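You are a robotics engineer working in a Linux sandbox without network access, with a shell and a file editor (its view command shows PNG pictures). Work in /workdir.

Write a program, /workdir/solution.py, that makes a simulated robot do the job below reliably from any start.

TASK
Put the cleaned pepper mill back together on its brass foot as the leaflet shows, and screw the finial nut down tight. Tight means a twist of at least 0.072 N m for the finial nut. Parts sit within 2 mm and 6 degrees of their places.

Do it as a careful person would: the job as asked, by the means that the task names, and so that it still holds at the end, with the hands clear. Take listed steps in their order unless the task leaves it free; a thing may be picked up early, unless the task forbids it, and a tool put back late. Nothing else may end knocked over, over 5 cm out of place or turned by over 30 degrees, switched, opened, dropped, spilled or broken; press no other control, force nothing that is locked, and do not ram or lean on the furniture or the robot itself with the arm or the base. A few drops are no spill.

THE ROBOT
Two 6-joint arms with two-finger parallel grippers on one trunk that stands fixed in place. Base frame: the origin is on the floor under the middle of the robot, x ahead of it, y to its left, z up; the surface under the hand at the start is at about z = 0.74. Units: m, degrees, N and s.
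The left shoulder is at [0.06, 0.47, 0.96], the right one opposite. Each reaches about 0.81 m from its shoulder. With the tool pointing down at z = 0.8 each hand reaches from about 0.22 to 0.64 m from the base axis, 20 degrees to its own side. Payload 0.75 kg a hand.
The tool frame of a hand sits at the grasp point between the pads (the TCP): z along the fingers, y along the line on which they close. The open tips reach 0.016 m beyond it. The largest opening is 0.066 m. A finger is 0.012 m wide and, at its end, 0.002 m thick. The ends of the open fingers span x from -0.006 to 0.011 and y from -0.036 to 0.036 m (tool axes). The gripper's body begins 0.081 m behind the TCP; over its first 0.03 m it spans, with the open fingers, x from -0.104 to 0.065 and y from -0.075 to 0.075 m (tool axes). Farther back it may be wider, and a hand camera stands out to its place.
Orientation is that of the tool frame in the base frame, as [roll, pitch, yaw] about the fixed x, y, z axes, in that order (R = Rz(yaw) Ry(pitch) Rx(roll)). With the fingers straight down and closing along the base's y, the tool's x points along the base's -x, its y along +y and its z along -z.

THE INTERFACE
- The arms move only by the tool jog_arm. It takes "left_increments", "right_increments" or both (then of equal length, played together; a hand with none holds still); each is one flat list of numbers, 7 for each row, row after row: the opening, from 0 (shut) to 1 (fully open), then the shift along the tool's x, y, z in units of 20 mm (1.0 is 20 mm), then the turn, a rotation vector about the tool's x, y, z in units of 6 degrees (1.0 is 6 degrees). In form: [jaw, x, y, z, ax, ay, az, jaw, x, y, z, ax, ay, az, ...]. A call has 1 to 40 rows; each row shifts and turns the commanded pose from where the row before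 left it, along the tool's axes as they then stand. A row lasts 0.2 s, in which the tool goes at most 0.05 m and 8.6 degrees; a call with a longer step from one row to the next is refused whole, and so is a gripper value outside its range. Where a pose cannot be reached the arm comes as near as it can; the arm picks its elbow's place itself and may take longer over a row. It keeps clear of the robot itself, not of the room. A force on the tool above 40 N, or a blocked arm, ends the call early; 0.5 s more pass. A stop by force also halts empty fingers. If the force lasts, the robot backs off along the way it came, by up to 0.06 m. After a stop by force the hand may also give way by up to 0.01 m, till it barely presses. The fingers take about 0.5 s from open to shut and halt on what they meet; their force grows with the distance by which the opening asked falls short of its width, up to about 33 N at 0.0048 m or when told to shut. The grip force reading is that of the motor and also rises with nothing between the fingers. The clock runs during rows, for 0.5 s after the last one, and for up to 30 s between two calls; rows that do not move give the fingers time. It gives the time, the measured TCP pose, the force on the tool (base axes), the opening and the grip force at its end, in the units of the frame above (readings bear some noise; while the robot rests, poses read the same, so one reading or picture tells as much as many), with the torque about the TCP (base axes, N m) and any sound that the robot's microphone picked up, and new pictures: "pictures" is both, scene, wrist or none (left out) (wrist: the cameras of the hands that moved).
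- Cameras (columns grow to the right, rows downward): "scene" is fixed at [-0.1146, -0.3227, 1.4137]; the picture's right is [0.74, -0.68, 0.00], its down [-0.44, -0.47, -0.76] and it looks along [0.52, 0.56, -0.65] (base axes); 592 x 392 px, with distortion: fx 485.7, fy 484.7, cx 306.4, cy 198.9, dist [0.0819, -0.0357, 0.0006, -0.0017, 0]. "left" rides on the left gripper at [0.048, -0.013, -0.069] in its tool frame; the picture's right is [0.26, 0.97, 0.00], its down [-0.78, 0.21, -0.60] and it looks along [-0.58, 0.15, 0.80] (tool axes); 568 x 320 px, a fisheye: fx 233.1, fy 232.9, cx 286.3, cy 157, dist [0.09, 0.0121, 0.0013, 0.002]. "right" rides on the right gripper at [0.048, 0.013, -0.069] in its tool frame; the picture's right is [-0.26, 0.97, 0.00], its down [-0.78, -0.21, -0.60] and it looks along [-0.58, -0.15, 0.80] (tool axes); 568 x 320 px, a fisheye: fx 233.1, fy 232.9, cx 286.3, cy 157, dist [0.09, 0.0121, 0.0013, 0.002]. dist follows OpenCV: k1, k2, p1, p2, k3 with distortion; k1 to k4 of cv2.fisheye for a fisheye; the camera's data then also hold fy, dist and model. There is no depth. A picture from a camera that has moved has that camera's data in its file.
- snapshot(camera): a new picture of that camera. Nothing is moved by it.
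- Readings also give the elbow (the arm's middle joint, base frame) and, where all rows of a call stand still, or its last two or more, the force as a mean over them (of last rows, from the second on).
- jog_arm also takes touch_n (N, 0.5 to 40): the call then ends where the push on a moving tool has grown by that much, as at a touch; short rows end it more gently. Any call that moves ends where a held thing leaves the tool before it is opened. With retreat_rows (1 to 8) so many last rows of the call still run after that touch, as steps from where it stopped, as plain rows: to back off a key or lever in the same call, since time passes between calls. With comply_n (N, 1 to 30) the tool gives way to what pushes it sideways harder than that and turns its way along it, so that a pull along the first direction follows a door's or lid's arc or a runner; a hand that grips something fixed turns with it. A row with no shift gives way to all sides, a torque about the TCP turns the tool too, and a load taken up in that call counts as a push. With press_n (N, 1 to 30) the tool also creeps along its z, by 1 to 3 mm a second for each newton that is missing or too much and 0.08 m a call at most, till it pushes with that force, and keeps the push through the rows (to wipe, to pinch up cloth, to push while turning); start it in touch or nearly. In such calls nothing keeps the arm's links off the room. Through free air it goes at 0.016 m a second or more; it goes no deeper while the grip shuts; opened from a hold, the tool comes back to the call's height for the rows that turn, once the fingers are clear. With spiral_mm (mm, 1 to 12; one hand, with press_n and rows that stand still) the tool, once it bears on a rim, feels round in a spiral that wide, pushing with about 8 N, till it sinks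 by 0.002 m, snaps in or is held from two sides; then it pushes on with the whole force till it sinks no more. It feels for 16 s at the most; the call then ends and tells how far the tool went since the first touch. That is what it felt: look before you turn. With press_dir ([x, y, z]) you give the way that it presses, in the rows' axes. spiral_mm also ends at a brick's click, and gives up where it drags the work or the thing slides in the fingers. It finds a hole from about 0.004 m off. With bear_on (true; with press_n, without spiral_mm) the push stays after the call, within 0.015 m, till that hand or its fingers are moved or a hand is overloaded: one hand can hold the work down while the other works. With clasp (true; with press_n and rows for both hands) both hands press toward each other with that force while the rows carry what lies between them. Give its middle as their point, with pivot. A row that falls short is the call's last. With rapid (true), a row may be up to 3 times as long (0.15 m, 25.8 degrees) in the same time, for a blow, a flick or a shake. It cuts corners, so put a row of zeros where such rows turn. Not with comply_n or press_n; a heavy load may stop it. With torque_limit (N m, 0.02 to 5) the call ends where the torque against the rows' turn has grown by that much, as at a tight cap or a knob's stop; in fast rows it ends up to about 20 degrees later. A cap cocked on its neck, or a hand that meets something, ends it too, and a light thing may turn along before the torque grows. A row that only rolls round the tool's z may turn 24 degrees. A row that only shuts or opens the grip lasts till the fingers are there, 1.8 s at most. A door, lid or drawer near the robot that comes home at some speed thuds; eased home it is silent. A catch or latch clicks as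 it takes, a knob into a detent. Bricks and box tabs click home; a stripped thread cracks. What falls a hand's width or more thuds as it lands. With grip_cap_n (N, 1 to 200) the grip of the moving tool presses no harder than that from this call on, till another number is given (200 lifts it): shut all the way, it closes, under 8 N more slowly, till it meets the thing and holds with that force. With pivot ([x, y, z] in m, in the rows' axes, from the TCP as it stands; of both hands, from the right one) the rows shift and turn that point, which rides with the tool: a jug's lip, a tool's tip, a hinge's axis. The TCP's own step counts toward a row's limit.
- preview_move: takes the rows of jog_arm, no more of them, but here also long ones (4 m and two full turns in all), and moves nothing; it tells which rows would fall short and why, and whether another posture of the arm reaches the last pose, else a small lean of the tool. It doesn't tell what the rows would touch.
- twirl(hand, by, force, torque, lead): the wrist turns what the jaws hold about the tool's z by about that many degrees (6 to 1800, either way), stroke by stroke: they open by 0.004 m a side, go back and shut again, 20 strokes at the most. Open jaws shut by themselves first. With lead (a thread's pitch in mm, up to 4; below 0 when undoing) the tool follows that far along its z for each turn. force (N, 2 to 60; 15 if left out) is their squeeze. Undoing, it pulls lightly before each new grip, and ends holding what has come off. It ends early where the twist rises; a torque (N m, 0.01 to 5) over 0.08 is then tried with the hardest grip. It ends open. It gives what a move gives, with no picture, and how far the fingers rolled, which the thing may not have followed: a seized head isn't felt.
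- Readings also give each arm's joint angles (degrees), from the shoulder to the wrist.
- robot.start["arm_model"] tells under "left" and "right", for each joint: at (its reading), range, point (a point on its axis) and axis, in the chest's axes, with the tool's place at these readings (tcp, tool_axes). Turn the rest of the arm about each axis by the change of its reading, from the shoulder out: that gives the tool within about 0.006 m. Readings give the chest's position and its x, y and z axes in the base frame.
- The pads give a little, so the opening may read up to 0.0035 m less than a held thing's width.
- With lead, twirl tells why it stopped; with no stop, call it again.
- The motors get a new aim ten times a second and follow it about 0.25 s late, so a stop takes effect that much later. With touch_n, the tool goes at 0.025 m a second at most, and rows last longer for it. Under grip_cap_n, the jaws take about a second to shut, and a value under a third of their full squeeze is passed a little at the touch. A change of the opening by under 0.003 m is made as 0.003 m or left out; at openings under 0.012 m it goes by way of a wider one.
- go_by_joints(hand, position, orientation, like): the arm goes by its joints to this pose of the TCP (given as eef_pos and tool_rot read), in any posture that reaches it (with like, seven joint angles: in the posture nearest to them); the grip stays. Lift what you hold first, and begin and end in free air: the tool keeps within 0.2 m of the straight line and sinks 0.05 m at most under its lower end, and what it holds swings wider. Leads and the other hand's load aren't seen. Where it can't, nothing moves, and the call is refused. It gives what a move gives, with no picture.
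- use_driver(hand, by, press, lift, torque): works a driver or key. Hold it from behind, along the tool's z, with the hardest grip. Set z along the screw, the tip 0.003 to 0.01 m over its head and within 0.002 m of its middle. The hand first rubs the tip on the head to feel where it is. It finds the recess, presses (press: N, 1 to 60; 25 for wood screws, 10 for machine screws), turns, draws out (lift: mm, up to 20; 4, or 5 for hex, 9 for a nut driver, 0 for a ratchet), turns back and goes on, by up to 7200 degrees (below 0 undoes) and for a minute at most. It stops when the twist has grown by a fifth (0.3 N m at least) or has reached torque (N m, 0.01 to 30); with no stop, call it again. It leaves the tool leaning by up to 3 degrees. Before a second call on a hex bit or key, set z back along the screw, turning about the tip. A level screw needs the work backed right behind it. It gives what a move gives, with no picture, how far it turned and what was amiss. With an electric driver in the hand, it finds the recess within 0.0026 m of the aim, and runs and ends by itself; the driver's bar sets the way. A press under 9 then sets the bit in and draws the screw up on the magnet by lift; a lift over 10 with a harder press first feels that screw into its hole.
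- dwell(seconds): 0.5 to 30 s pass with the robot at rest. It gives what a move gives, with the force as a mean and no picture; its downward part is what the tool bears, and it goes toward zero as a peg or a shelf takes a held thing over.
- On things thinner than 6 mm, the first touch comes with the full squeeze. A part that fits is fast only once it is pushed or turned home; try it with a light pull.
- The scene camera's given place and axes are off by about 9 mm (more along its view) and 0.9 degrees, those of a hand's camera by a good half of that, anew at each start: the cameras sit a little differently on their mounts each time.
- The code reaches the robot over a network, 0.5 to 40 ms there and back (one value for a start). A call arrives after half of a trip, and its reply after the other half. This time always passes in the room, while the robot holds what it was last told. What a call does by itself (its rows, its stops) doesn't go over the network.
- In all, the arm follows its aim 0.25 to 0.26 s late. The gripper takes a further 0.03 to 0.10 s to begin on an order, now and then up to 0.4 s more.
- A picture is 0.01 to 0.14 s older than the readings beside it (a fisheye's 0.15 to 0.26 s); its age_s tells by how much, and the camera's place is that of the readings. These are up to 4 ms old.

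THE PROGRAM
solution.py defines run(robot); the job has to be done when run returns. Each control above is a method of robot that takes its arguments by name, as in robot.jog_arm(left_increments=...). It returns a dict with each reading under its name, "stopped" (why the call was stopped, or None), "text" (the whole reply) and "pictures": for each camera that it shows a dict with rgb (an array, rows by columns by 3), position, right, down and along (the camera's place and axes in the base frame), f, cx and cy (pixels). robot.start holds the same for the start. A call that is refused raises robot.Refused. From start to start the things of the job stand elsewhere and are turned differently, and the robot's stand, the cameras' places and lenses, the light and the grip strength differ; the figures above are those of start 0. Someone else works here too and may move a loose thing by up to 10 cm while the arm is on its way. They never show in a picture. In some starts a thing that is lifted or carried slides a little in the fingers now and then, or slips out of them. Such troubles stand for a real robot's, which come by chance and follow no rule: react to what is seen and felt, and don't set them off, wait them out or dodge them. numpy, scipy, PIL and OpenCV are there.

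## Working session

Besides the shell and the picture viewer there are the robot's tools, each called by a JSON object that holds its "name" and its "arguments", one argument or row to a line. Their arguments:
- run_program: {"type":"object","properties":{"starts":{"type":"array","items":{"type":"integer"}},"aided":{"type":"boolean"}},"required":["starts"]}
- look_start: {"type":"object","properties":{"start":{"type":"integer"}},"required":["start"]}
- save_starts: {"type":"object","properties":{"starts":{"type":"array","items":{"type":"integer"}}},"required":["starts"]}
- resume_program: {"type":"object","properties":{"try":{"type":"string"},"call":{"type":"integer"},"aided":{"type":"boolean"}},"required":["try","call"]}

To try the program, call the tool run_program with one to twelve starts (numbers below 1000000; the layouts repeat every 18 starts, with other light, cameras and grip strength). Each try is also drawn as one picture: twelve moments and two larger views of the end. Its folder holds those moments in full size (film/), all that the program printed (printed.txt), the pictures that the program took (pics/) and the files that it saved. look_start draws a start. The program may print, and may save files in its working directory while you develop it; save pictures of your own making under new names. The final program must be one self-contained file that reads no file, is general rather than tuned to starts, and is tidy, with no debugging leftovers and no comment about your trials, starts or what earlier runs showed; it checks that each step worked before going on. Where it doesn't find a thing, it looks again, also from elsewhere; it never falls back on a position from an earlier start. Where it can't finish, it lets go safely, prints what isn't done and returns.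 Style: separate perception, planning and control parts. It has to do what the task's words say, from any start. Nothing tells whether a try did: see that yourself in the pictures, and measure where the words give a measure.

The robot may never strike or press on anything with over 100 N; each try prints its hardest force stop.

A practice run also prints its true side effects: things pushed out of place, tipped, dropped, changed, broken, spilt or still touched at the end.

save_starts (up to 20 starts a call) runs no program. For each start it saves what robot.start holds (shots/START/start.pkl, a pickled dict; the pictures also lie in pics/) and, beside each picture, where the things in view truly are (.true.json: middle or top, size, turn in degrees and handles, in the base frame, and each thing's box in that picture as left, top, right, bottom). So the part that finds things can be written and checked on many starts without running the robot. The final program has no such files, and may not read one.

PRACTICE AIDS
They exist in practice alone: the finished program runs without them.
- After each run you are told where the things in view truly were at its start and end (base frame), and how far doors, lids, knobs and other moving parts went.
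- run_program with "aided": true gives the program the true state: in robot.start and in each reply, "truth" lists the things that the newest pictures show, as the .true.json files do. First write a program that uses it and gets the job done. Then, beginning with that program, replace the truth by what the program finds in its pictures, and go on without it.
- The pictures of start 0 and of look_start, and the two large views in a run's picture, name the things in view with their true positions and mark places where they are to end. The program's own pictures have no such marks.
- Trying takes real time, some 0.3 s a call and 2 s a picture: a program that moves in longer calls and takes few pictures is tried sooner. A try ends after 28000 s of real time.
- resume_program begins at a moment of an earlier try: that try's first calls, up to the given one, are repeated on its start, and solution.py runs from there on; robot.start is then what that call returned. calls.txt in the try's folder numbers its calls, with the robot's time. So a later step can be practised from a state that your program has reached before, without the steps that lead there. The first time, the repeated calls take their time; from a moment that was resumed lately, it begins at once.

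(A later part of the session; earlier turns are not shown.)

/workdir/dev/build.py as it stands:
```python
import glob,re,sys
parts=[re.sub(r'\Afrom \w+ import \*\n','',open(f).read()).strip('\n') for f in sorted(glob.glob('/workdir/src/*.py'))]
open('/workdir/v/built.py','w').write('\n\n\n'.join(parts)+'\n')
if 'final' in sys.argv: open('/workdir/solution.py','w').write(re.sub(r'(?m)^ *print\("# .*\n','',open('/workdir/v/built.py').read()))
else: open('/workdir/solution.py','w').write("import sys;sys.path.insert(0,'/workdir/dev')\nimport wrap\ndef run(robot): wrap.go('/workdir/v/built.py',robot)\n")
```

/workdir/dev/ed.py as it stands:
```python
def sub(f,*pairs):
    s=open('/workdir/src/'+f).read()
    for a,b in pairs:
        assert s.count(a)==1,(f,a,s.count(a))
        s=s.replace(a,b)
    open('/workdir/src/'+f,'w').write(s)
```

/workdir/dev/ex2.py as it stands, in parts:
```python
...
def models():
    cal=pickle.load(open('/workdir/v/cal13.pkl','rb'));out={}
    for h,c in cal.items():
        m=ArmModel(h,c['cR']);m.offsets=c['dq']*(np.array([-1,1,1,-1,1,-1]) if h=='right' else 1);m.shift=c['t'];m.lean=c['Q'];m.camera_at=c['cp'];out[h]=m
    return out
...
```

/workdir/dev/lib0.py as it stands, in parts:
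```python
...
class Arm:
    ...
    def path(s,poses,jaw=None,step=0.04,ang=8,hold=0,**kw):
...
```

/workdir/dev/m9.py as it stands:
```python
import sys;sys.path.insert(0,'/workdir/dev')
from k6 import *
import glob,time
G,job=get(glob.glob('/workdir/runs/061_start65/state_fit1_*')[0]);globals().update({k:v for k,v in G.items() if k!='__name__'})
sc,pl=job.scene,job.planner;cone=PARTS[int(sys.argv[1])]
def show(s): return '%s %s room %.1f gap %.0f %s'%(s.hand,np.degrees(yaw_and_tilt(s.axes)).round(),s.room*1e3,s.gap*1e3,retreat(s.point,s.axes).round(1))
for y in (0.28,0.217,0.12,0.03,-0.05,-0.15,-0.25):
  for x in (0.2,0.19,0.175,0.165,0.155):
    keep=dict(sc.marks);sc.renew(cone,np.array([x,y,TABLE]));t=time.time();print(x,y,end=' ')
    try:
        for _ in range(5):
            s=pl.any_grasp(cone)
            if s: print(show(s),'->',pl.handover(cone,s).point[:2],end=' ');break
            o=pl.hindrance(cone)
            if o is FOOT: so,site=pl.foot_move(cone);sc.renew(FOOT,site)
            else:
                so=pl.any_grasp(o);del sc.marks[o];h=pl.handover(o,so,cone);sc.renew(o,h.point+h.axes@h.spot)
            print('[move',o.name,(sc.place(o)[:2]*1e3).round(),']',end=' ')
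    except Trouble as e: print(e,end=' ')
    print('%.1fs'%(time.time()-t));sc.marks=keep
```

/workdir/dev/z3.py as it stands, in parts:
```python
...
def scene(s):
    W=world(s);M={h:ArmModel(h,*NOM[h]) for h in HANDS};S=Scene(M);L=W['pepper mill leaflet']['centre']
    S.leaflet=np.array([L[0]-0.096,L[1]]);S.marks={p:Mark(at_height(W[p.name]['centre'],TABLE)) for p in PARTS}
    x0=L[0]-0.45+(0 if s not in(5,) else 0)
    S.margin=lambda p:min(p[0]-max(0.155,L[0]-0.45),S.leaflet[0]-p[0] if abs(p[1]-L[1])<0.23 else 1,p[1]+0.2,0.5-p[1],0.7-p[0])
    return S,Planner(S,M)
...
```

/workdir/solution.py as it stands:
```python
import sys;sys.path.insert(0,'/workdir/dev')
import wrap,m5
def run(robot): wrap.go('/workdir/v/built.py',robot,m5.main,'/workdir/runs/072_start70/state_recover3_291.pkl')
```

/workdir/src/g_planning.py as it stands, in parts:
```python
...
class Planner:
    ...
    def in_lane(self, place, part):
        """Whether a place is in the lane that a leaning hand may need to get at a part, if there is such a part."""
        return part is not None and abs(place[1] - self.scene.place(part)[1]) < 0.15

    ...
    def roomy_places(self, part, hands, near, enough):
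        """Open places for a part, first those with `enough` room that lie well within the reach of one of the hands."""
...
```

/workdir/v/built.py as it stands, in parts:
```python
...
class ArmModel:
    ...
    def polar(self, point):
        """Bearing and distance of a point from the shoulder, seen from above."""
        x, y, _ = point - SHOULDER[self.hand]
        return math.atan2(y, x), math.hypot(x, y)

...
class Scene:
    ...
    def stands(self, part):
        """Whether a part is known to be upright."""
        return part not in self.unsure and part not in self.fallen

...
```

```bash
cd /workdir; sed -n 255,375p src/g_planning.py
```

```text
        return best if best and best.room > 5 * MM else None

    def threading(self, hand, part, spot, turns=range(-105, 106, 15)):
        """The tool's pose for a look at the mill past a held part, turned to leave room for putting the part on."""
        place, boxes = self.scene.place(FOOT), gripper_boxes(opening(part.width))
        obstacles, bearing = self.obstacles(without=FOOT), self.models[hand].polar(place)[0]
        lowest = at_height(place, max(LOWEST_ON_SHAFT, TABLE + part.seat + spot[2]))
        twists = np.linspace(-60, 60, 7) * DEG if part.keyed else [0]

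        def merit(pose):
            return min(0.02, room(obstacles, boxes, [(lowest, rot_z(twist) @ pose[1]) for twist in twists]))

        for aside in np.array([1, 0.5, 0]) * part.radius:
            poses = [(place + UP * (SHAFT_TOP + 0.022) - axes @ (spot + [aside, 0, 0]), axes)
                     for axes in (tool_axes(bearing + turn * DEG) for turn in sorted(turns, key=abs))]
            poses = [pose for pose in poses if self.way_up(hand, *pose, clear=0)]
            if poses:
                return max(poses, key=merit)
        raise Trouble("the mill is out of the %s arm's reach" % hand)

    def views(self, hand, place, aside, height):
        """Poses, so far aside of a place and above it, from which a hand's camera sees it from different sides."""
        bearing, obstacles, poses = self.models[hand].polar(place)[0], self.obstacles(), []
        for turn in (0, 110, -110, 55, -55, 160, -160):
            choice = tool_axes(bearing + turn * DEG), np.array([-aside, 0, height]), FULL_GAP
            stance = self.stance(hand, place, [choice], obstacles)
            if stance and stance.room > 0.012:
                poses.append((stance.point, stance.axes))
        return poses

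    # ----- places

    def lookouts(self, near):
        """Places spread over the mat, the nearest first."""
        places = grid(*[np.arange(low + 0.06, high, 0.1) for low, high in WORK_AREA.T], [TABLE])
        return sorted((place for place in places if self.scene.margin(place) > 0), key=lambda place: norm(place - near))

    def open_places(self, part, spacing=0.02):
        """Places on the mat where a part could stand, and how far each is from the nearest other thing."""
        scene = self.scene
        places = grid(*[np.arange(low, high, spacing) for low, high in WORK_AREA.T], [TABLE])
        places = places[[scene.margin(place) > part.radius + 0.02 for place in places]]
        apart = [np.linalg.norm(places - mark.place, axis=1) - other.radius - part.radius - 0.03 * (other is FOOT)
                 for other, mark in scene.marks.items() if other is not part]
        return places, np.min(apart, axis=0, initial=1)

    def in_lane(self, place, part):
        """Whether a place is in the lane that a leaning hand may need to get at a part, if there is such a part."""
        return part is not None and abs(place[1] - self.scene.place(part)[1]) < 0.15

    def foot_move(self, clear_of=None):
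        """A stance for taking the foot and the place to build at; None if the foot's own place serves best."""
        scene, here = self.scene, self.scene.place(FOOT)
        takers = {part: {hand for hand in HANDS
                         if self.grasp(part, mark.place, [hand], obstacles=self.obstacles(part, here + UP))}
                  for part, mark in scene.marks.items() if part is not FOOT}

        def cost(place):
            hands = {hand for hand in HANDS if self.builds(hand, place)}
            beside_leaflet = abs(place[1] - scene.leaflet[1]) > scene.LEAFLET_WIDTH / 2 + 0.14
            cramped = place[0] < 0.24 or place[0] > scene.leaflet[0] - 0.06 and not beside_leaflet
            if not hands or cramped or self.in_lane(place, clear_of):
                return math.inf
            crowding = sum(max(0, 0.085 + part.radius - norm(scene.place(part) - place)) for part in takers) / 0.03
            stretch = sum(max(0, self.models[hand].polar(place)[1] - 0.48) for hand in hands) / 0.3
            return sum(not hands & able for able in takers.values()) + crowding + stretch + 2.5 * (place is not here)

        places, apart = self.open_places(FOOT, 0.01)
        stances = [self.grasp(FOOT, here, [hand], TILTS) for hand in HANDS]
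        stances = sorted(filter(None, stances), key=lambda stance: -stance.merit)
        for site in sorted([here, *places[apart > 0.02]], key=cost):
            if cost(site) == math.inf:
                break
            if site is here:
                return None
            for stance in stances:
                setting = self.builds(stance.hand, site) and self.setting(FOOT, site, stance)
                if setting and setting.room > 0.012:
                    return stance, site
        raise Trouble("there is no place to build at")

    def roomy_places(self, part, hands, near, enough):
        """Open places for a part, first those with `enough` room that lie well within the reach of one of the hands."""
        places, apart = self.open_places(part)

        def merit(index):
            distance = min(self.models[hand].polar(places[index])[1] for hand in hands)
            return (min(apart[index], self.scene.margin(places[index]), enough)
                    - 0.3 * max(0, distance - 0.48, 0.3 - distance) - 0.02 * norm(places[index] - near))

        return places[sorted(np.flatnonzero(apart > 0.015), key=merit, reverse=True)]

    def handover(self, part, held, clear_of=None):
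        """A stance that sets a held part down where a building hand can take it well."""
        builders = self.builders() or HANDS
        for place in self.roomy_places(part, builders, held.point, 0.04 if self.scene.stands(part) else 0.1):
            usable = self.models[held.hand].polar(place)[1] < 0.56 and not self.in_lane(place, clear_of)
            setting = usable and self.setting(part, place, held)
            again = setting and self.grasp(part, place, builders)
            if again and again.room > 6 * MM:
                return setting
        raise Trouble("there is no room for the %s" % part.name)

    # ----- ways

    def route(self, hand, start, start_axes, goal, axes, load=None):
        """Poses that lead up to the travelling height, round the shoulder and down to the goal.

        load: corners of a box round what is carried, in tool axes
        """
        model, boxes = self.models[hand], gripper_boxes(FULL_GAP)
        if load is not None:
            boxes = np.concatenate([boxes, [load]])
        tops = self.above(hand, start, start_axes), self.above(hand, goal, axes)
        if tops[0] is None or tops[1] is None:
            raise Trouble("a place is out of the %s arm's reach" % hand)
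        ends = []
        for top, (yaw, tilt) in zip(tops, map(yaw_and_tilt, (start_axes, axes))):
            bearing, distance = model.polar(top)
            ends.append(np.array([bearing, distance, top[2], wrap(yaw - bearing), tilt]))
        obstacles, ways = self.obstacles(), []
```

```bash
cd /workdir; python - <<'E'
import sys;sys.path.insert(0,'dev')
from ed import sub
sub('src/g_planning.py',
('''        """Whether a place is in the lane that a leaning hand may need to get at a part, if there is such a part."""
        return part is not None and abs(place[1] - self.scene.place(part)[1]) < 0.15
''','''        """How deep a place is in the lane that a leaning hand may need to get at a part, if there is such a part."""
        return 0 if part is None else max(0, 0.15 - abs(place[1] - self.scene.place(part)[1]))
'''),
('''        for place in self.roomy_places(part, builders, held.point, 0.04 if self.scene.stands(part) else 0.1):
            usable = self.models[held.hand].polar(place)[1] < 0.56 and not self.in_lane(place, clear_of)
            setting = usable and self.setting(part, place, held)
''','''        places = self.roomy_places(part, builders, held.point, 0.04 if self.scene.stands(part) else 0.1)
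        for place in sorted(places, key=lambda place: self.in_lane(place, clear_of)):
            setting = self.models[held.hand].polar(place)[1] < 0.56 and self.setting(part, place, held)
'''))
E
cat dev/ed.py; python dev/build.py; (timeout 200 python dev/m9.py 1 2>&1 | tail -40)
```

```text
def sub(f,*pairs):
    s=open('/workdir/src/'+f).read()
    for a,b in pairs:
        assert s.count(a)==1,(f,a,s.count(a))
        s=s.replace(a,b)
    open('/workdir/src/'+f,'w').write(s)
0.2 0.28 [move tall barrel [370. 440.] ] [move drive plate [470. 440.] ] left [-174.   30.] room 6.4 gap 39 [0. 0. 1.] -> [0.232 0.22 ] 1.6s
0.19 0.28 [move tall barrel [370. 440.] ] [move mill head [470. 440.] ] [move drive plate [550. 480.] ] left [-174.   55.] room 8.7 gap 39 [0.8 0.1 0.6] -> [0.231 0.221] 1.6s
0.175 0.28 [move tall barrel [370. 440.] ] [move drive plate [470. 440.] ] [move mill head [550. 480.] ] left [-174.   55.] room 8.7 gap 39 [0.8 0.1 0.6] -> [0.231 0.221] 1.7s
0.165 0.28 [move tall barrel [370. 440.] ] [move drive plate [470. 440.] ] left [-174.   55.] room 4.5 gap 39 [0.8 0.1 0.6] -> [0.231 0.222] 1.2s
0.155 0.28 no hand can get at the cone burr 0.7s
0.2 0.217 [move drive plate [350. 380.] ] left [179.  30.] room 7.9 gap 39 [0. 0. 1.] -> [0.232 0.22 ] 1.6s
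0.19 0.217 [move drive plate [350. 380.] ] left [177.  40.] room 2.9 gap 30 [ 0.6 -0.   0.8] -> [0.232 0.219] 1.5s
0.175 0.217 [move tall barrel [370. 380.] ] [move drive plate [370. 480.] ] left [-175.   55.] room 8.6 gap 39 [0.8 0.1 0.6] -> [0.231 0.222] 1.5s
0.165 0.217 [move tall barrel [370. 380.] ] left [-175.   55.] room 3.7 gap 39 [0.8 0.1 0.6] -> [0.231 0.161] 0.9s
0.155 0.217 no hand can get at the cone burr 1.1s
0.2 0.12 left [-173.   40.] room 7.2 gap 39 [0.6 0.1 0.8] -> [0.231 0.161] 0.3s
0.19 0.12 left [-175.   40.] room 2.2 gap 30 [0.6 0.1 0.8] -> [0.231 0.161] 0.7s
0.175 0.12 [move ring burr [350. 380.] ] left [-175.   55.] room 8.7 gap 39 [0.8 0.1 0.6] -> [0.231 0.121] 1.5s
0.165 0.12 [move ring burr [350. 380.] ] left [-175.   55.] room 4.6 gap 39 [0.8 0.1 0.6] -> [0.231 0.121] 1.1s
0.155 0.12 no hand can get at the cone burr 2.2s
0.2 0.03 [move mill foot [340. 400.] ] right [179.  30.] room 8.2 gap 39 [0. 0. 1.] -> [0.232 0.039] 5.5s
0.19 0.03 [move mill foot [340. 400.] ] left [-176.   55.] room 8.7 gap 39 [0.8 0.1 0.6] -> [0.232 0.021] 4.9s
0.175 0.03 [move mill foot [340. 400.] ] left [-176.   55.] room 8.7 gap 39 [0.8 0.1 0.6] -> [0.232 0.021] 4.6s
0.165 0.03 [move mill foot [340. 400.] ] left [-176.   55.] room 4.6 gap 39 [0.8 0.1 0.6] -> [0.232 0.021] 4.3s
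0.155 0.03 no hand can get at the cone burr 3.7s
0.2 -0.05 left [-180.   30.] room 7.3 gap 39 [0. 0. 1.] -> [0.232 0.161] 0.4s
0.19 -0.05 [move mill foot [340. 400.] ] right [178.  55.] room 8.7 gap 39 [ 0.8 -0.   0.6] -> [0.231 0.019] 4.2s
0.175 -0.05 [move mill foot [340. 400.] ] right [178.  55.] room 8.7 gap 39 [ 0.8 -0.   0.6] -> [0.231 0.019] 3.8s
0.165 -0.05 [move mill foot [340. 400.] ] right [178.  55.] room 5.3 gap 39 [ 0.8 -0.   0.6] -> [0.231 0.039] 3.6s
0.155 -0.05 no hand can get at the cone burr 3.0s
0.2 -0.15 right [-174.   40.] room 7.8 gap 39 [0.6 0.1 0.8] -> [ 0.231 -0.101] 0.7s
0.19 -0.15 right [173.  40.] room 1.8 gap 30 [ 0.6 -0.1  0.8] -> [ 0.231 -0.201] 0.8s
0.175 -0.15 there is no room for the brass band 0.4s
0.165 -0.15 there is no room for the brass band 0.6s
0.155 -0.15 no hand can get at the cone burr 1.6s
0.2 -0.25 right [178.  30.] room 7.6 gap 39 [0. 0. 1.] -> [ 0.232 -0.2  ] 0.2s
0.19 -0.25 right [178.  55.] room 8.7 gap 39 [ 0.8 -0.   0.6] -> [ 0.231 -0.201] 0.1s
0.175 -0.25 right [178.  55.] room 8.7 gap 39 [ 0.8 -0.   0.6] -> [ 0.231 -0.201] 0.1s
0.165 -0.25 right [178.  55.] room 5.1 gap 39 [ 0.8 -0.   0.6] -> [ 0.231 -0.201] 0.1s
0.155 -0.25 no hand can get at the cone burr 0.8s
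Traceback (most recent call last):
  File "<stdin>", line 3, in <module>
  File "/workdir/dev/ed.py", line 2, in sub
    s=open('/workdir/src/'+f).read()
      ~~~~^^^^^^^^^^^^^^^^^^^
FileNotFoundError: [Errno 2] No such file or directory: '/workdir/src/src/g_planning.py'
```

```bash
cd /workdir; python - <<'E'
import sys;sys.path.insert(0,'dev')
from ed import sub
sub('g_planning.py',
('''        """Whether a place is in the lane that a leaning hand may need to get at a part, if there is such a part."""
        return part is not None and abs(place[1] - self.scene.place(part)[1]) < 0.15
''','''        """How deep a place is in the lane that a leaning hand may need to get at a part, if there is such a part."""
        return 0 if part is None else max(0, 0.15 - abs(place[1] - self.scene.place(part)[1]))
'''),
('''        for place in self.roomy_places(part, builders, held.point, 0.04 if self.scene.stands(part) else 0.1):
            usable = self.models[held.hand].polar(place)[1] < 0.56 and not self.in_lane(place, clear_of)
            setting = usable and self.setting(part, place, held)
''','''        places = self.roomy_places(part, builders, held.point, 0.04 if self.scene.stands(part) else 0.1)
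        for place in sorted(places, key=lambda place: self.in_lane(place, clear_of)):
            setting = self.models[held.hand].polar(place)[1] < 0.56 and self.setting(part, place, held)
'''))
E
python dev/build.py; sed -i 's/for y in (0.28,0.217,0.12,0.03,-0.05,-0.15,-0.25)/for y in (0.217,-0.15)/' dev/m9.py; (timeout 200 python dev/m9.py 1 2>&1 | tail -40); python dev/build.py final; python -m py_compile solution.py; awk 'length>120' solution.py | wc -l; grep -n "print(" solution.py; python -m pyflakes solution.py 2>&1 | head; head -40 solution.py
```

```text
0.2 0.217 [move drive plate [350. 380.] ] left [179.  30.] room 7.9 gap 39 [0. 0. 1.] -> [0.232 0.22 ] 1.4s
0.19 0.217 [move drive plate [350. 380.] ] left [177.  40.] room 2.9 gap 30 [ 0.6 -0.   0.8] -> [0.232 0.219] 1.4s
0.175 0.217 [move tall barrel [370. 380.] ] [move drive plate [370. 480.] ] left [-175.   55.] room 8.6 gap 39 [0.8 0.1 0.6] -> [0.231 0.222] 1.3s
0.165 0.217 [move tall barrel [370. 380.] ] left [-175.   55.] room 3.7 gap 39 [0.8 0.1 0.6] -> [0.231 0.161] 0.8s
0.155 0.217 no hand can get at the cone burr 1.1s
0.2 -0.15 right [-174.   40.] room 7.8 gap 39 [0.6 0.1 0.8] -> [ 0.231 -0.101] 0.4s
0.19 -0.15 right [173.  40.] room 1.8 gap 30 [ 0.6 -0.1  0.8] -> [ 0.231 -0.201] 0.7s
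0.175 -0.15 [move brass band [230. -80.] ] right [178.  55.] room 3.0 gap 39 [ 0.8 -0.   0.6] -> [ 0.231 -0.161] 1.0s
0.165 -0.15 [move brass band [230. -80.] ] right [178.  55.] room 5.3 gap 39 [ 0.8 -0.   0.6] -> [ 0.231 -0.161] 0.8s
0.155 -0.15 no hand can get at the cone burr 1.4s
0
1893:            print("The mill is together and its nut is tight.")
1907:                print("Trying again, since %s." % trouble)
1914:        print("Giving up, since %s. Not done: %s." % (trouble, ", ".join(undone) or "clear the hands away"))
python3.13: No module named pyflakes
"""Put the pepper mill together on its foot and screw the finial nut tight.

The hands' cameras find the parts by their outlines, and the same sightings calibrate the arms. Each part is then
threaded over the shaft in the leaflet's order and checked in a picture. A step that goes wrong is begun anew.
"""
import contextlib
import copy
import functools
import itertools
import math
from dataclasses import dataclass, replace

import cv2
import numpy as np
from scipy.spatial.distance import cdist
from scipy.spatial.transform import Rotation

# =====================================================================
# Geometry and kinematics (metres and radians unless a name says otherwise)
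# =====================================================================

MM = 1e-3
DEG = math.pi / 180
UP = np.array([0.0, 0.0, 1.0])
DOWN = np.diag([-1.0, 1.0, -1.0])   # tool axes with the fingers straight down
TABLE = 0.74
HANDS = ("left", "right")

SHOULDER = {"left": np.array([0.06, 0.47, 0.96]), "right": np.array([0.06, -0.47, 0.96])}
UPPER_ARM = np.array([0.0596, 0.0, 0.3])
FOREARM = 0.3
WRIST_TO_TCP = 0.1998
FULL_GAP = 0.066
JOINT_LOW = np.array([-175, -104, 2, -175, -105, -175]) * DEG
JOINT_HIGH = np.array([175, 70, 178, 175, 126, 175]) * DEG


def rot_y(a):
    c, s = math.cos(a), math.sin(a)
    return np.array([[c, 0, s], [0, 1, 0], [-s, 0, c]])
```

```bash
cd /workdir; cp solution.py bak/solution_078.py; cp -r src bak/src_078
```

```text
(no output)
```

{"name": "run_program", "arguments": {
  "starts": [81,82,83,84,85,86,87,88,89,90,91,92]
}}

```text
start 81: the program ran to its end; ended at 996 s after 702 calls; force stops 0; side effects: none; picture: runs/078_start81/film.png
truly, at the start (base frame, m): mill foot middle [0.513, 0.11, 0.807], turned 105.0 degrees; cone burr middle [0.464, -0.013, 0.749], turned -139.0 degrees; ring burr middle [0.402, 0.025, 0.747], turned 134.0 degrees; spring middle [0.352, 0.061, 0.748], turned -91.0 degrees; shaft guide middle [0.527, 0.019, 0.744], turned 50.0 degrees; tall barrel middle [0.398, 0.251, 0.764], turned -172.0 degrees; brass band middle [0.327, -0.141, 0.746], turned -107.0 degrees; short barrel middle [0.435, -0.081, 0.754], turned 0.0 degrees; drive plate middle [0.431, 0.117, 0.746], turned -180.0 degrees; mill head middle [0.35, 0.351, 0.756], turned 124.0 degrees; finial nut middle [0.286, 0.435, 0.75], turned 39.0 degrees; pepper mill leaflet middle [0.674, 0.14, 0.873], turned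 -90.0 degrees; blue napkin middle [0.4, -0.411, 0.759], its own corners [[0.316, -0.413, 0.75], [0.394, -0.519, 0.742], [0.442, -0.312, 0.76], [0.37, -0.293, 0.743]], 21% lying open
truly, at the end (base frame, m): mill foot middle [0.279, 0.01, 0.807], turned -58.0 degrees; tall barrel middle [0.278, 0.01, 0.776], turned 12.0 degrees; brass band middle [0.278, 0.01, 0.8], turned 121.0 degrees; short barrel middle [0.277, 0.011, 0.815], turned -126.0 degrees; mill head middle [0.278, 0.01, 0.847], turned -67.0 degrees; finial nut middle [0.279, 0.01, 0.873], turned -127.0 degrees; blue napkin middle [0.4, -0.411, 0.759], its own corners [[0.316, -0.413, 0.75], [0.394, -0.519, 0.742], [0.442, -0.312, 0.76], [0.37, -0.293, 0.743]], 21% lying open
The mill is together and its nut is tight.

start 82: the program ran to its end; ended at 1027 s after 707 calls; force stops 0; side effects: none; picture: runs/078_start82/film.png
truly, at the start (base frame, m): mill foot middle [0.294, -0.085, 0.807], turned -21.0 degrees; cone burr middle [0.356, 0.029, 0.749], turned 101.0 degrees; ring burr middle [0.465, 0.098, 0.747], turned 130.0 degrees; spring middle [0.319, 0.003, 0.748], turned -96.0 degrees; shaft guide middle [0.46, 0.182, 0.744], turned -124.0 degrees; tall barrel middle [0.511, 0.278, 0.764], turned 8.0 degrees; brass band middle [0.467, -0.122, 0.746], turned 9.0 degrees; short barrel middle [0.531, -0.034, 0.754], turned 166.0 degrees; drive plate middle [0.311, 0.107, 0.746], turned -93.0 degrees; mill head middle [0.434, 0.383, 0.756], turned -130.0 degrees; finial nut middle [0.46, 0.028, 0.75], turned -168.0 degrees; pepper mill leaflet middle [0.684, 0.137, 0.873], turned -90.0 degrees
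truly, at the end (base frame, m): mill foot middle [0.283, 0.211, 0.807], turned -92.0 degrees; tall barrel middle [0.284, 0.211, 0.776], turned -144.0 degrees; brass band middle [0.284, 0.211, 0.8], turned -31.0 degrees; short barrel middle [0.285, 0.211, 0.815], turned 168.0 degrees; mill head middle [0.284, 0.211, 0.847], turned 106.0 degrees; finial nut middle [0.283, 0.211, 0.873], turned 109.0 degrees; blue napkin middle [0.4, -0.411, 0.759], its own corners [[0.316, -0.414, 0.75], [0.394, -0.519, 0.742], [0.442, -0.312, 0.76], [0.369, -0.293, 0.743]], 21% lying open
Trying again, since the tall barrel is not where it was.
The mill is together and its nut is tight.

start 83: the program ran to its end; ended at 1096 s after 752 calls; force stops 0; side effects: none; picture: runs/078_start83/film.png
truly, at the start (base frame, m): mill foot middle [0.292, 0.013, 0.807], turned -49.0 degrees; cone burr middle [0.236, 0.173, 0.749], turned 69.0 degrees; ring burr middle [0.276, 0.095, 0.747], turned -86.0 degrees; spring middle [0.418, 0.133, 0.748], turned -10.0 degrees; shaft guide middle [0.337, 0.162, 0.744], turned -101.0 degrees; tall barrel middle [0.251, 0.323, 0.764], turned 82.0 degrees; brass band middle [0.297, -0.148, 0.746], turned 12.0 degrees; short barrel middle [0.395, -0.064, 0.754], turned 131.0 degrees; drive plate middle [0.222, 0.247, 0.746], turned 171.0 degrees; mill head middle [0.339, 0.285, 0.756], turned 63.0 degrees; finial nut middle [0.433, 0.31, 0.75], turned 32.0 degrees; pepper mill leaflet middle [0.574, 0.14, 0.873], turned -90.0 degrees
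truly, at the end (base frame, m): mill foot middle [0.294, 0.013, 0.807], turned -57.0 degrees; tall barrel middle [0.294, 0.013, 0.776], turned -166.0 degrees; brass band middle [0.294, 0.013, 0.8], turned 21.0 degrees; short barrel middle [0.295, 0.014, 0.818], turned 144.0 degrees; drive plate middle [0.399, 0.439, 0.746], turned -38.0 degrees; mill head middle [0.339, 0.285, 0.756], turned 63.0 degrees; finial nut middle [0.433, 0.31, 0.75], turned 32.0 degrees; blue napkin middle [0.3, -0.411, 0.759], its own corners [[0.216, -0.413, 0.75], [0.294, -0.519, 0.742], [0.342, -0.312, 0.76], [0.27, -0.293, 0.743]], 21% lying open; folded orange t-shirt middle [0.262, 0.815, 0.771], turned -89.0 degrees; folded orange t-shirt middle [0.265, 0.819, 0.75], turned -91.0 degrees
Trying again, since the drive plate doesn't go over the shaft.
Trying again, since the drive plate doesn't go over the shaft.
Trying again, since the drive plate doesn't go over the shaft.
Trying again, since the drive plate doesn't go over the shaft.
Trying again, since the drive plate doesn't go over the shaft.
Trying again, since the drive plate doesn't go over the shaft.
Trying again, since the drive plate doesn't go over the shaft.
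Giving up, since the drive plate doesn't go over the shaft. Not done: fit the drive plate, fit the mill head, fit the finial nut, tighten the nut.

start 84: the program ran to its end; ended at 996 s after 678 calls; force stops 0; side effects: none; picture: runs/078_start84/film.png
truly, at the start (base frame, m): mill foot middle [0.438, 0.183, 0.807], turned 86.0 degrees; cone burr middle [0.263, 0.445, 0.749], turned -163.0 degrees; ring burr middle [0.312, -0.102, 0.747], turned 120.0 degrees; spring middle [0.465, 0.268, 0.748], turned -137.0 degrees; shaft guide middle [0.444, 0.106, 0.744], turned 112.0 degrees; tall barrel middle [0.373, 0.453, 0.764], turned 114.0 degrees; brass band middle [0.27, 0.03, 0.746], turned -20.0 degrees; short barrel middle [0.475, -0.107, 0.754], turned 150.0 degrees; drive plate middle [0.349, 0.298, 0.746], turned -10.0 degrees; mill head middle [0.313, 0.222, 0.756], turned 98.0 degrees; finial nut middle [0.348, -0.029, 0.75], turned 134.0 degrees; pepper mill leaflet middle [0.606, 0.198, 0.873], turned -91.0 degrees; blue napkin middle [0.35, -0.411, 0.759], its own corners [[0.266, -0.414, 0.75], [0.344, -0.519, 0.742], [0.392, -0.312, 0.76], [0.319, -0.293, 0.743]], 21% lying open
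truly, at the end (base frame, m): mill foot middle [0.423, 0.175, 0.807], turned -25.0 degrees; tall barrel middle [0.423, 0.176, 0.776], turned -47.0 degrees; brass band middle [0.423, 0.176, 0.8], turned -140.0 degrees; short barrel middle [0.424, 0.176, 0.815], turned 62.0 degrees; mill head middle [0.423, 0.176, 0.847], turned -1.0 degrees; finial nut middle [0.423, 0.175, 0.873], turned 82.0 degrees; blue napkin middle [0.35, -0.411, 0.759], its own corners [[0.266, -0.414, 0.75], [0.344, -0.519, 0.742], [0.392, -0.312, 0.76], [0.319, -0.293, 0.743]], 21% lying open; folded orange t-shirt middle [0.312, 0.815, 0.771], turned -89.0 degrees; folded orange t-shirt middle [0.315, 0.819, 0.75], turned -91.0 degrees
Trying again, since the shaft guide is not where it was.
Trying again, since the shaft guide is not where it was.
The mill is together and its nut is tight.

start 85: the program ran to its end; ended at 1054 s after 719 calls; force stops 0; side effects: none; picture: runs/078_start85/film.png
truly, at the start (base frame, m): mill foot middle [0.444, 0.077, 0.807], turned -33.0 degrees; cone burr middle [0.463, 0.162, 0.749], turned 61.0 degrees; ring burr middle [0.232, -0.036, 0.747], turned -77.0 degrees; spring middle [0.453, 0.373, 0.748], turned -167.0 degrees; shaft guide middle [0.305, 0.139, 0.744], turned 67.0 degrees; tall barrel middle [0.28, 0.233, 0.764], turned -15.0 degrees; brass band middle [0.382, 0.188, 0.746], turned 30.0 degrees; short barrel middle [0.455, -0.096, 0.754], turned 108.0 degrees; drive plate middle [0.519, -0.174, 0.746], turned -111.0 degrees; mill head middle [0.349, 0.406, 0.756], turned -34.0 degrees; finial nut middle [0.371, 0.046, 0.75], turned -2.0 degrees; pepper mill leaflet middle [0.62, 0.087, 0.873], turned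 -90.0 degrees; blue napkin middle [0.35, -0.461, 0.759], its own corners [[0.266, -0.464, 0.75], [0.344, -0.569, 0.742], [0.392, -0.362, 0.76], [0.319, -0.343, 0.743]], 21% lying open
truly, at the end (base frame, m): mill foot middle [0.231, 0.056, 0.807], turned 117.0 degrees; tall barrel middle [0.231, 0.056, 0.776], turned -150.0 degrees; brass band middle [0.23, 0.056, 0.8], turned -108.0 degrees; short barrel middle [0.23, 0.056, 0.815], turned -27.0 degrees; mill head middle [0.231, 0.055, 0.847], turned 152.0 degrees; finial nut middle [0.231, 0.056, 0.873], turned -163.0 degrees; blue napkin middle [0.35, -0.461, 0.759], its own corners [[0.266, -0.464, 0.75], [0.344, -0.569, 0.742], [0.392, -0.362, 0.76], [0.319, -0.343, 0.743]], 21% lying open; folded orange t-shirt middle [0.312, 0.765, 0.771], turned -89.0 degrees; folded orange t-shirt middle [0.315, 0.769, 0.75], turned -91.0 degrees
Trying again, since the mill head is not where it was.
The mill is together and its nut is tight.

start 86: the program ran to its end; ended at 938 s after 648 calls; force stops 0; side effects: none; picture: runs/078_start86/film.png
truly, at the start (base frame, m): mill foot middle [0.469, 0.142, 0.807], turned 101.0 degrees; cone burr middle [0.405, 0.235, 0.749], turned -35.0 degrees; ring burr middle [0.456, 0.047, 0.747], turned 87.0 degrees; spring middle [0.401, -0.001, 0.748], turned 68.0 degrees; shaft guide middle [0.479, 0.233, 0.744], turned 116.0 degrees; tall barrel middle [0.388, 0.316, 0.764], turned 168.0 degrees; brass band middle [0.326, -0.037, 0.746], turned 115.0 degrees; short barrel middle [0.349, 0.148, 0.754], turned 96.0 degrees; drive plate middle [0.46, -0.068, 0.746], turned -9.0 degrees; mill head middle [0.497, 0.341, 0.756], turned -81.0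 degrees; finial nut middle [0.456, 0.432, 0.75], turned -141.0 degrees; pepper mill leaflet middle [0.656, 0.103, 0.873], turned -90.0 degrees; blue napkin middle [0.4, -0.411, 0.759], its own corners [[0.316, -0.414, 0.75], [0.394, -0.519, 0.742], [0.442, -0.312, 0.76], [0.369, -0.293, 0.743]], 21% lying open
truly, at the end (base frame, m): mill foot middle [0.466, 0.136, 0.807], turned 23.0 degrees; tall barrel middle [0.466, 0.135, 0.776], turned 67.0 degrees; brass band middle [0.466, 0.135, 0.8], turned 52.0 degrees; short barrel middle [0.466, 0.135, 0.815], turned 20.0 degrees; mill head middle [0.466, 0.136, 0.847], turned -144.0 degrees; finial nut middle [0.466, 0.136, 0.873], turned 152.0 degrees; blue napkin middle [0.4, -0.411, 0.759], its own corners [[0.316, -0.414, 0.75], [0.394, -0.519, 0.742], [0.442, -0.312, 0.76], [0.369, -0.293, 0.743]], 21% lying open; folded orange t-shirt middle [0.362, 0.815, 0.771], turned -89.0 degrees; folded orange t-shirt middle [0.365, 0.819, 0.75], turned -91.0 degrees
Trying again, since the finial nut is not where it was.
The mill is together and its nut is tight.

start 87: the program ran to its end; ended at 958 s after 651 calls; force stops 0; side effects: none; picture: runs/078_start87/film.png
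truly, at the start (base frame, m): mill foot middle [0.333, 0.069, 0.807], turned 64.0 degrees; cone burr middle [0.305, -0.042, 0.749], turned 152.0 degrees; ring burr middle [0.3, -0.162, 0.747], turned 143.0 degrees; spring middle [0.482, -0.136, 0.748], turned 98.0 degrees; shaft guide middle [0.352, 0.204, 0.744], turned 22.0 degrees; tall barrel middle [0.28, 0.286, 0.764], turned 61.0 degrees; brass band middle [0.444, 0.154, 0.746], turned 131.0 degrees; short barrel middle [0.412, -0.202, 0.754], turned -117.0 degrees; drive plate middle [0.465, 0.061, 0.746], turned 123.0 degrees; mill head middle [0.487, 0.354, 0.756], turned 1.0 degrees; finial nut middle [0.399, -0.031, 0.75], turned 109.0 degrees; pepper mill leaflet middle [0.633, 0.105, 0.873], turned -91.0 degrees; blue napkin middle [0.35, -0.461, 0.759], its own corners [[0.266, -0.464, 0.75], [0.344, -0.569, 0.742], [0.392, -0.362, 0.76], [0.319, -0.343, 0.743]], 21% lying open
truly, at the end (base frame, m): mill foot middle [0.247, 0.026, 0.807], turned -38.0 degrees; tall barrel middle [0.247, 0.027, 0.776], turned 33.0 degrees; brass band middle [0.247, 0.027, 0.8], turned 101.0 degrees; short barrel middle [0.247, 0.026, 0.815], turned 156.0 degrees; mill head middle [0.247, 0.026, 0.847], turned -83.0 degrees; finial nut middle [0.247, 0.026, 0.873], turned 82.0 degrees; blue napkin middle [0.35, -0.461, 0.759], its own corners [[0.266, -0.464, 0.75], [0.344, -0.569, 0.742], [0.392, -0.362, 0.76], [0.319, -0.343, 0.743]], 21% lying open; folded orange t-shirt middle [0.312, 0.765, 0.771], turned -89.0 degrees; folded orange t-shirt middle [0.315, 0.769, 0.75], turned -91.0 degrees
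Trying again, since the left arm stopped: stopped in row 5 (left hand): the held thing left the tool; the commanded pose is now the measured one.
The mill is together and its nut is tight.

start 88: the program ran to its end; ended at 955 s after 651 calls; force stops 0; side effects: none; picture: runs/078_start88/film.png
truly, at the start (base frame, m): mill foot middle [0.297, 0.292, 0.807], turned 155.0 degrees; cone burr middle [0.219, 0.223, 0.749], turned 89.0 degrees; ring burr middle [0.344, 0.15, 0.747], turned -90.0 degrees; spring middle [0.217, 0.06, 0.748], turned 144.0 degrees; shaft guide middle [0.221, -0.033, 0.744], turned 74.0 degrees; tall barrel middle [0.279, 0.133, 0.764], turned 100.0 degrees; brass band middle [0.301, -0.163, 0.746], turned 91.0 degrees; short barrel middle [0.395, -0.102, 0.754], turned 176.0 degrees; drive plate middle [0.388, -0.256, 0.746], turned -105.0 degrees; mill head middle [0.423, 0.223, 0.756], turned 177.0 degrees; finial nut middle [0.431, 0.042, 0.75], turned 151.0 degrees; pepper mill leaflet middle [0.574, 0.04, 0.873], turned -90.0 degrees
truly, at the end (base frame, m): mill foot middle [0.288, 0.013, 0.807], turned 2.0 degrees; tall barrel middle [0.288, 0.012, 0.776], turned -36.0 degrees; brass band middle [0.289, 0.012, 0.8], turned -20.0 degrees; short barrel middle [0.289, 0.013, 0.815], turned 38.0 degrees; mill head middle [0.288, 0.013, 0.847], turned 166.0 degrees; finial nut middle [0.288, 0.013, 0.873], turned 94.0 degrees; blue napkin middle [0.3, -0.511, 0.759], its own corners [[0.216, -0.514, 0.75], [0.294, -0.619, 0.742], [0.342, -0.412, 0.76], [0.269, -0.393, 0.743]], 21% lying open; folded orange t-shirt middle [0.262, 0.715, 0.771], turned -89.0 degrees; folded orange t-shirt middle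 [0.265, 0.719, 0.75], turned -91.0 degrees
The mill is together and its nut is tight.

start 89: the program ran to its end; ended at 993 s after 699 calls; force stops 0; side effects: none; picture: runs/078_start89/film.png
truly, at the start (base frame, m): mill foot middle [0.44, 0.18, 0.807], turned 177.0 degrees; cone burr middle [0.527, 0.231, 0.749], turned 91.0 degrees; ring burr middle [0.411, -0.035, 0.747], turned 56.0 degrees; spring middle [0.51, 0.104, 0.748], turned -104.0 degrees; shaft guide middle [0.281, 0.044, 0.744], turned -2.0 degrees; tall barrel middle [0.384, 0.338, 0.764], turned 140.0 degrees; brass band middle [0.352, 0.181, 0.746], turned -128.0 degrees; short barrel middle [0.489, -0.127, 0.754], turned -91.0 degrees; drive plate middle [0.516, 0.051, 0.746], turned -116.0 degrees; mill head middle [0.482, 0.297, 0.756], turned -101.0 degrees; finial nut middle [0.268, 0.13, 0.75], turned -14.0 degrees; pepper mill leaflet middle [0.678, 0.152, 0.873], turned -88.0 degrees; blue napkin middle [0.4, -0.411, 0.759], its own corners [[0.316, -0.414, 0.75], [0.394, -0.519, 0.742], [0.442, -0.312, 0.76], [0.369, -0.293, 0.743]], 21% lying open
truly, at the end (base frame, m): mill foot middle [0.417, 0.168, 0.807], turned 68.0 degrees; tall barrel middle [0.417, 0.168, 0.776], turned 21.0 degrees; brass band middle [0.417, 0.168, 0.8], turned 156.0 degrees; short barrel middle [0.418, 0.168, 0.815], turned -162.0 degrees; mill head middle [0.417, 0.168, 0.847], turned 170.0 degrees; finial nut middle [0.417, 0.168, 0.873], turned -134.0 degrees; blue napkin middle [0.4, -0.411, 0.759], its own corners [[0.316, -0.414, 0.75], [0.394, -0.519, 0.742], [0.442, -0.312, 0.76], [0.369, -0.293, 0.743]], 21% lying open
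The mill is together and its nut is tight.

start 90: the program ran to its end; ended at 944 s after 646 calls; force stops 0; side effects: none; picture: runs/078_start90/film.png
truly, at the start (base frame, m): mill foot middle [0.406, 0.215, 0.807], turned 147.0 degrees; cone burr middle [0.49, 0.203, 0.749], turned 158.0 degrees; ring burr middle [0.307, 0.099, 0.747], turned 117.0 degrees; spring middle [0.526, 0.352, 0.748], turned -53.0 degrees; shaft guide middle [0.301, 0.209, 0.744], turned 18.0 degrees; tall barrel middle [0.31, 0.408, 0.764], turned -67.0 degrees; brass band middle [0.3, -0.099, 0.746], turned -149.0 degrees; short barrel middle [0.448, 0.016, 0.754], turned -85.0 degrees; drive plate middle [0.532, 0.047, 0.746], turned 134.0 degrees; mill head middle [0.452, 0.33, 0.756], turned -45.0 degrees; finial nut middle [0.528, 0.132, 0.75], turned -85.0 degrees; pepper mill leaflet middle [0.675, 0.217, 0.873], turned -91.0 degrees; blue napkin middle [0.4, -0.411, 0.759], its own corners [[0.316, -0.414, 0.75], [0.394, -0.519, 0.742], [0.442, -0.312, 0.76], [0.369, -0.293, 0.743]], 21% lying open
truly, at the end (base frame, m): mill foot middle [0.399, 0.21, 0.807], turned 70.0 degrees; tall barrel middle [0.399, 0.21, 0.776], turned -163.0 degrees; brass band middle [0.399, 0.209, 0.8], turned 172.0 degrees; short barrel middle [0.4, 0.209, 0.815], turned -31.0 degrees; mill head middle [0.399, 0.211, 0.847], turned -97.0 degrees; finial nut middle [0.399, 0.21, 0.873], turned -62.0 degrees; blue napkin middle [0.4, -0.411, 0.759], its own corners [[0.316, -0.414, 0.75], [0.394, -0.519, 0.742], [0.442, -0.312, 0.76], [0.369, -0.293, 0.743]], 21% lying open
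Trying again, since the tall barrel is not where it was.
The mill is together and its nut is tight.

start 91: the program ran to its end; ended at 1102 s after 741 calls; force stops 0; side effects: none; picture: runs/078_start91/film.png
truly, at the start (base frame, m): mill foot middle [0.447, 0.104, 0.807], turned -99.0 degrees; cone burr middle [0.224, 0.123, 0.749], turned 37.0 degrees; ring burr middle [0.237, 0.198, 0.747], turned -37.0 degrees; spring middle [0.423, -0.086, 0.748], turned -62.0 degrees; shaft guide middle [0.282, 0.063, 0.744], turned 82.0 degrees; tall barrel middle [0.318, 0.16, 0.764], turned -7.0 degrees; brass band middle [0.432, -0.024, 0.746], turned -116.0 degrees; short barrel middle [0.328, -0.104, 0.754], turned -179.0 degrees; drive plate middle [0.275, 0.286, 0.746], turned 174.0 degrees; mill head middle [0.372, 0.249, 0.756], turned -124.0 degrees; finial nut middle [0.412, 0.37, 0.75], turned 13.0 degrees; pepper mill leaflet middle [0.614, 0.09, 0.873], turned -91.0 degrees
truly, at the end (base frame, m): mill foot middle [0.239, -0.028, 0.807], turned 143.0 degrees; tall barrel middle [0.239, -0.028, 0.776], turned -60.0 degrees; brass band middle [0.238, -0.028, 0.8], turned -175.0 degrees; short barrel middle [0.238, -0.027, 0.815], turned -4.0 degrees; mill head middle [0.239, -0.028, 0.847], turned 156.0 degrees; finial nut middle [0.239, -0.028, 0.873], turned -95.0 degrees; blue napkin middle [0.35, -0.461, 0.759], its own corners [[0.266, -0.464, 0.75], [0.344, -0.569, 0.742], [0.392, -0.362, 0.76], [0.319, -0.343, 0.743]], 21% lying open; folded orange t-shirt middle [0.312, 0.765, 0.771], turned -89.0 degrees; folded orange t-shirt middle [0.315, 0.769, 0.75], turned -91.0 degrees
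Trying again, since the brass band is not where it was.
The mill is together and its nut is tight.

start 92: the program ran to its end; ended at 1796 s after 1169 calls; force stops 0; side effects: none; picture: runs/078_start92/film.png
truly, at the start (base frame, m): mill foot middle [0.493, 0.209, 0.807], turned 115.0 degrees; cone burr middle [0.395, 0.151, 0.749], turned 91.0 degrees; ring burr middle [0.36, 0.028, 0.747], turned -175.0 degrees; spring middle [0.43, 0.413, 0.748], turned -140.0 degrees; shaft guide middle [0.456, 0.123, 0.744], turned 46.0 degrees; tall barrel middle [0.327, 0.433, 0.764], turned 59.0 degrees; brass band middle [0.528, -0.114, 0.746], turned -92.0 degrees; short barrel middle [0.453, 0.047, 0.754], turned 5.0 degrees; drive plate middle [0.359, -0.079, 0.746], turned -168.0 degrees; mill head middle [0.312, 0.211, 0.756], turned -43.0 degrees; finial nut middle [0.423, 0.231, 0.75], turned 86.0 degrees; pepper mill leaflet middle [0.674, 0.082, 0.873], turned -90.0 degrees; blue napkin middle [0.4, -0.411, 0.759], its own corners [[0.316, -0.414, 0.75], [0.394, -0.519, 0.742], [0.442, -0.312, 0.76], [0.369, -0.293, 0.743]], 21% lying open
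truly, at the end (base frame, m): mill foot middle [0.491, 0.21, 0.807], turned 129.0 degrees; cone burr middle [0.491, 0.21, 0.76], turned 129.0 degrees; ring burr middle [0.492, 0.21, 0.759], turned -137.0 degrees; shaft guide middle [0.491, 0.21, 0.789], turned 85.0 degrees; tall barrel middle [0.274, 0.394, 0.764], turned 67.0 degrees; brass band middle [0.528, -0.114, 0.746], turned -92.0 degrees; short barrel middle [0.453, 0.047, 0.754], turned 5.0 degrees; drive plate middle [0.359, -0.079, 0.746], turned -168.0 degrees; mill head middle [0.312, 0.211, 0.756], turned -43.0 degrees; finial nut middle [0.423, 0.231, 0.75], turned 86.0 degrees; blue napkin middle [0.4, -0.411, 0.759], its own corners [[0.316, -0.414, 0.75], [0.394, -0.519, 0.742], [0.442, -0.312, 0.76], [0.369, -0.293, 0.743]], 21% lying open; folded orange t-shirt middle [0.362, 0.815, 0.771], turned -89.0 degrees; folded orange t-shirt middle [0.365, 0.819, 0.75], turned -91.0 degrees
Trying again, since the tall barrel is not where it was.
Trying again, since the tall barrel is not to be seen on the shaft.
Trying again, since the tall barrel is not to be seen on the shaft.
Trying again, since the tall barrel is not to be seen on the shaft.
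Trying again, since the tall barrel is not to be seen on the shaft.
Trying again, since the tall barrel is not to be seen on the shaft.
Trying again, since the tall barrel is not to be seen on the shaft.
Giving up, since the tall barrel is not to be seen on the shaft. Not done: fit the tall barrel, fit the brass band, fit the short barrel, fit the drive plate, fit the mill head, fit the finial nut, tighten the nut.
```

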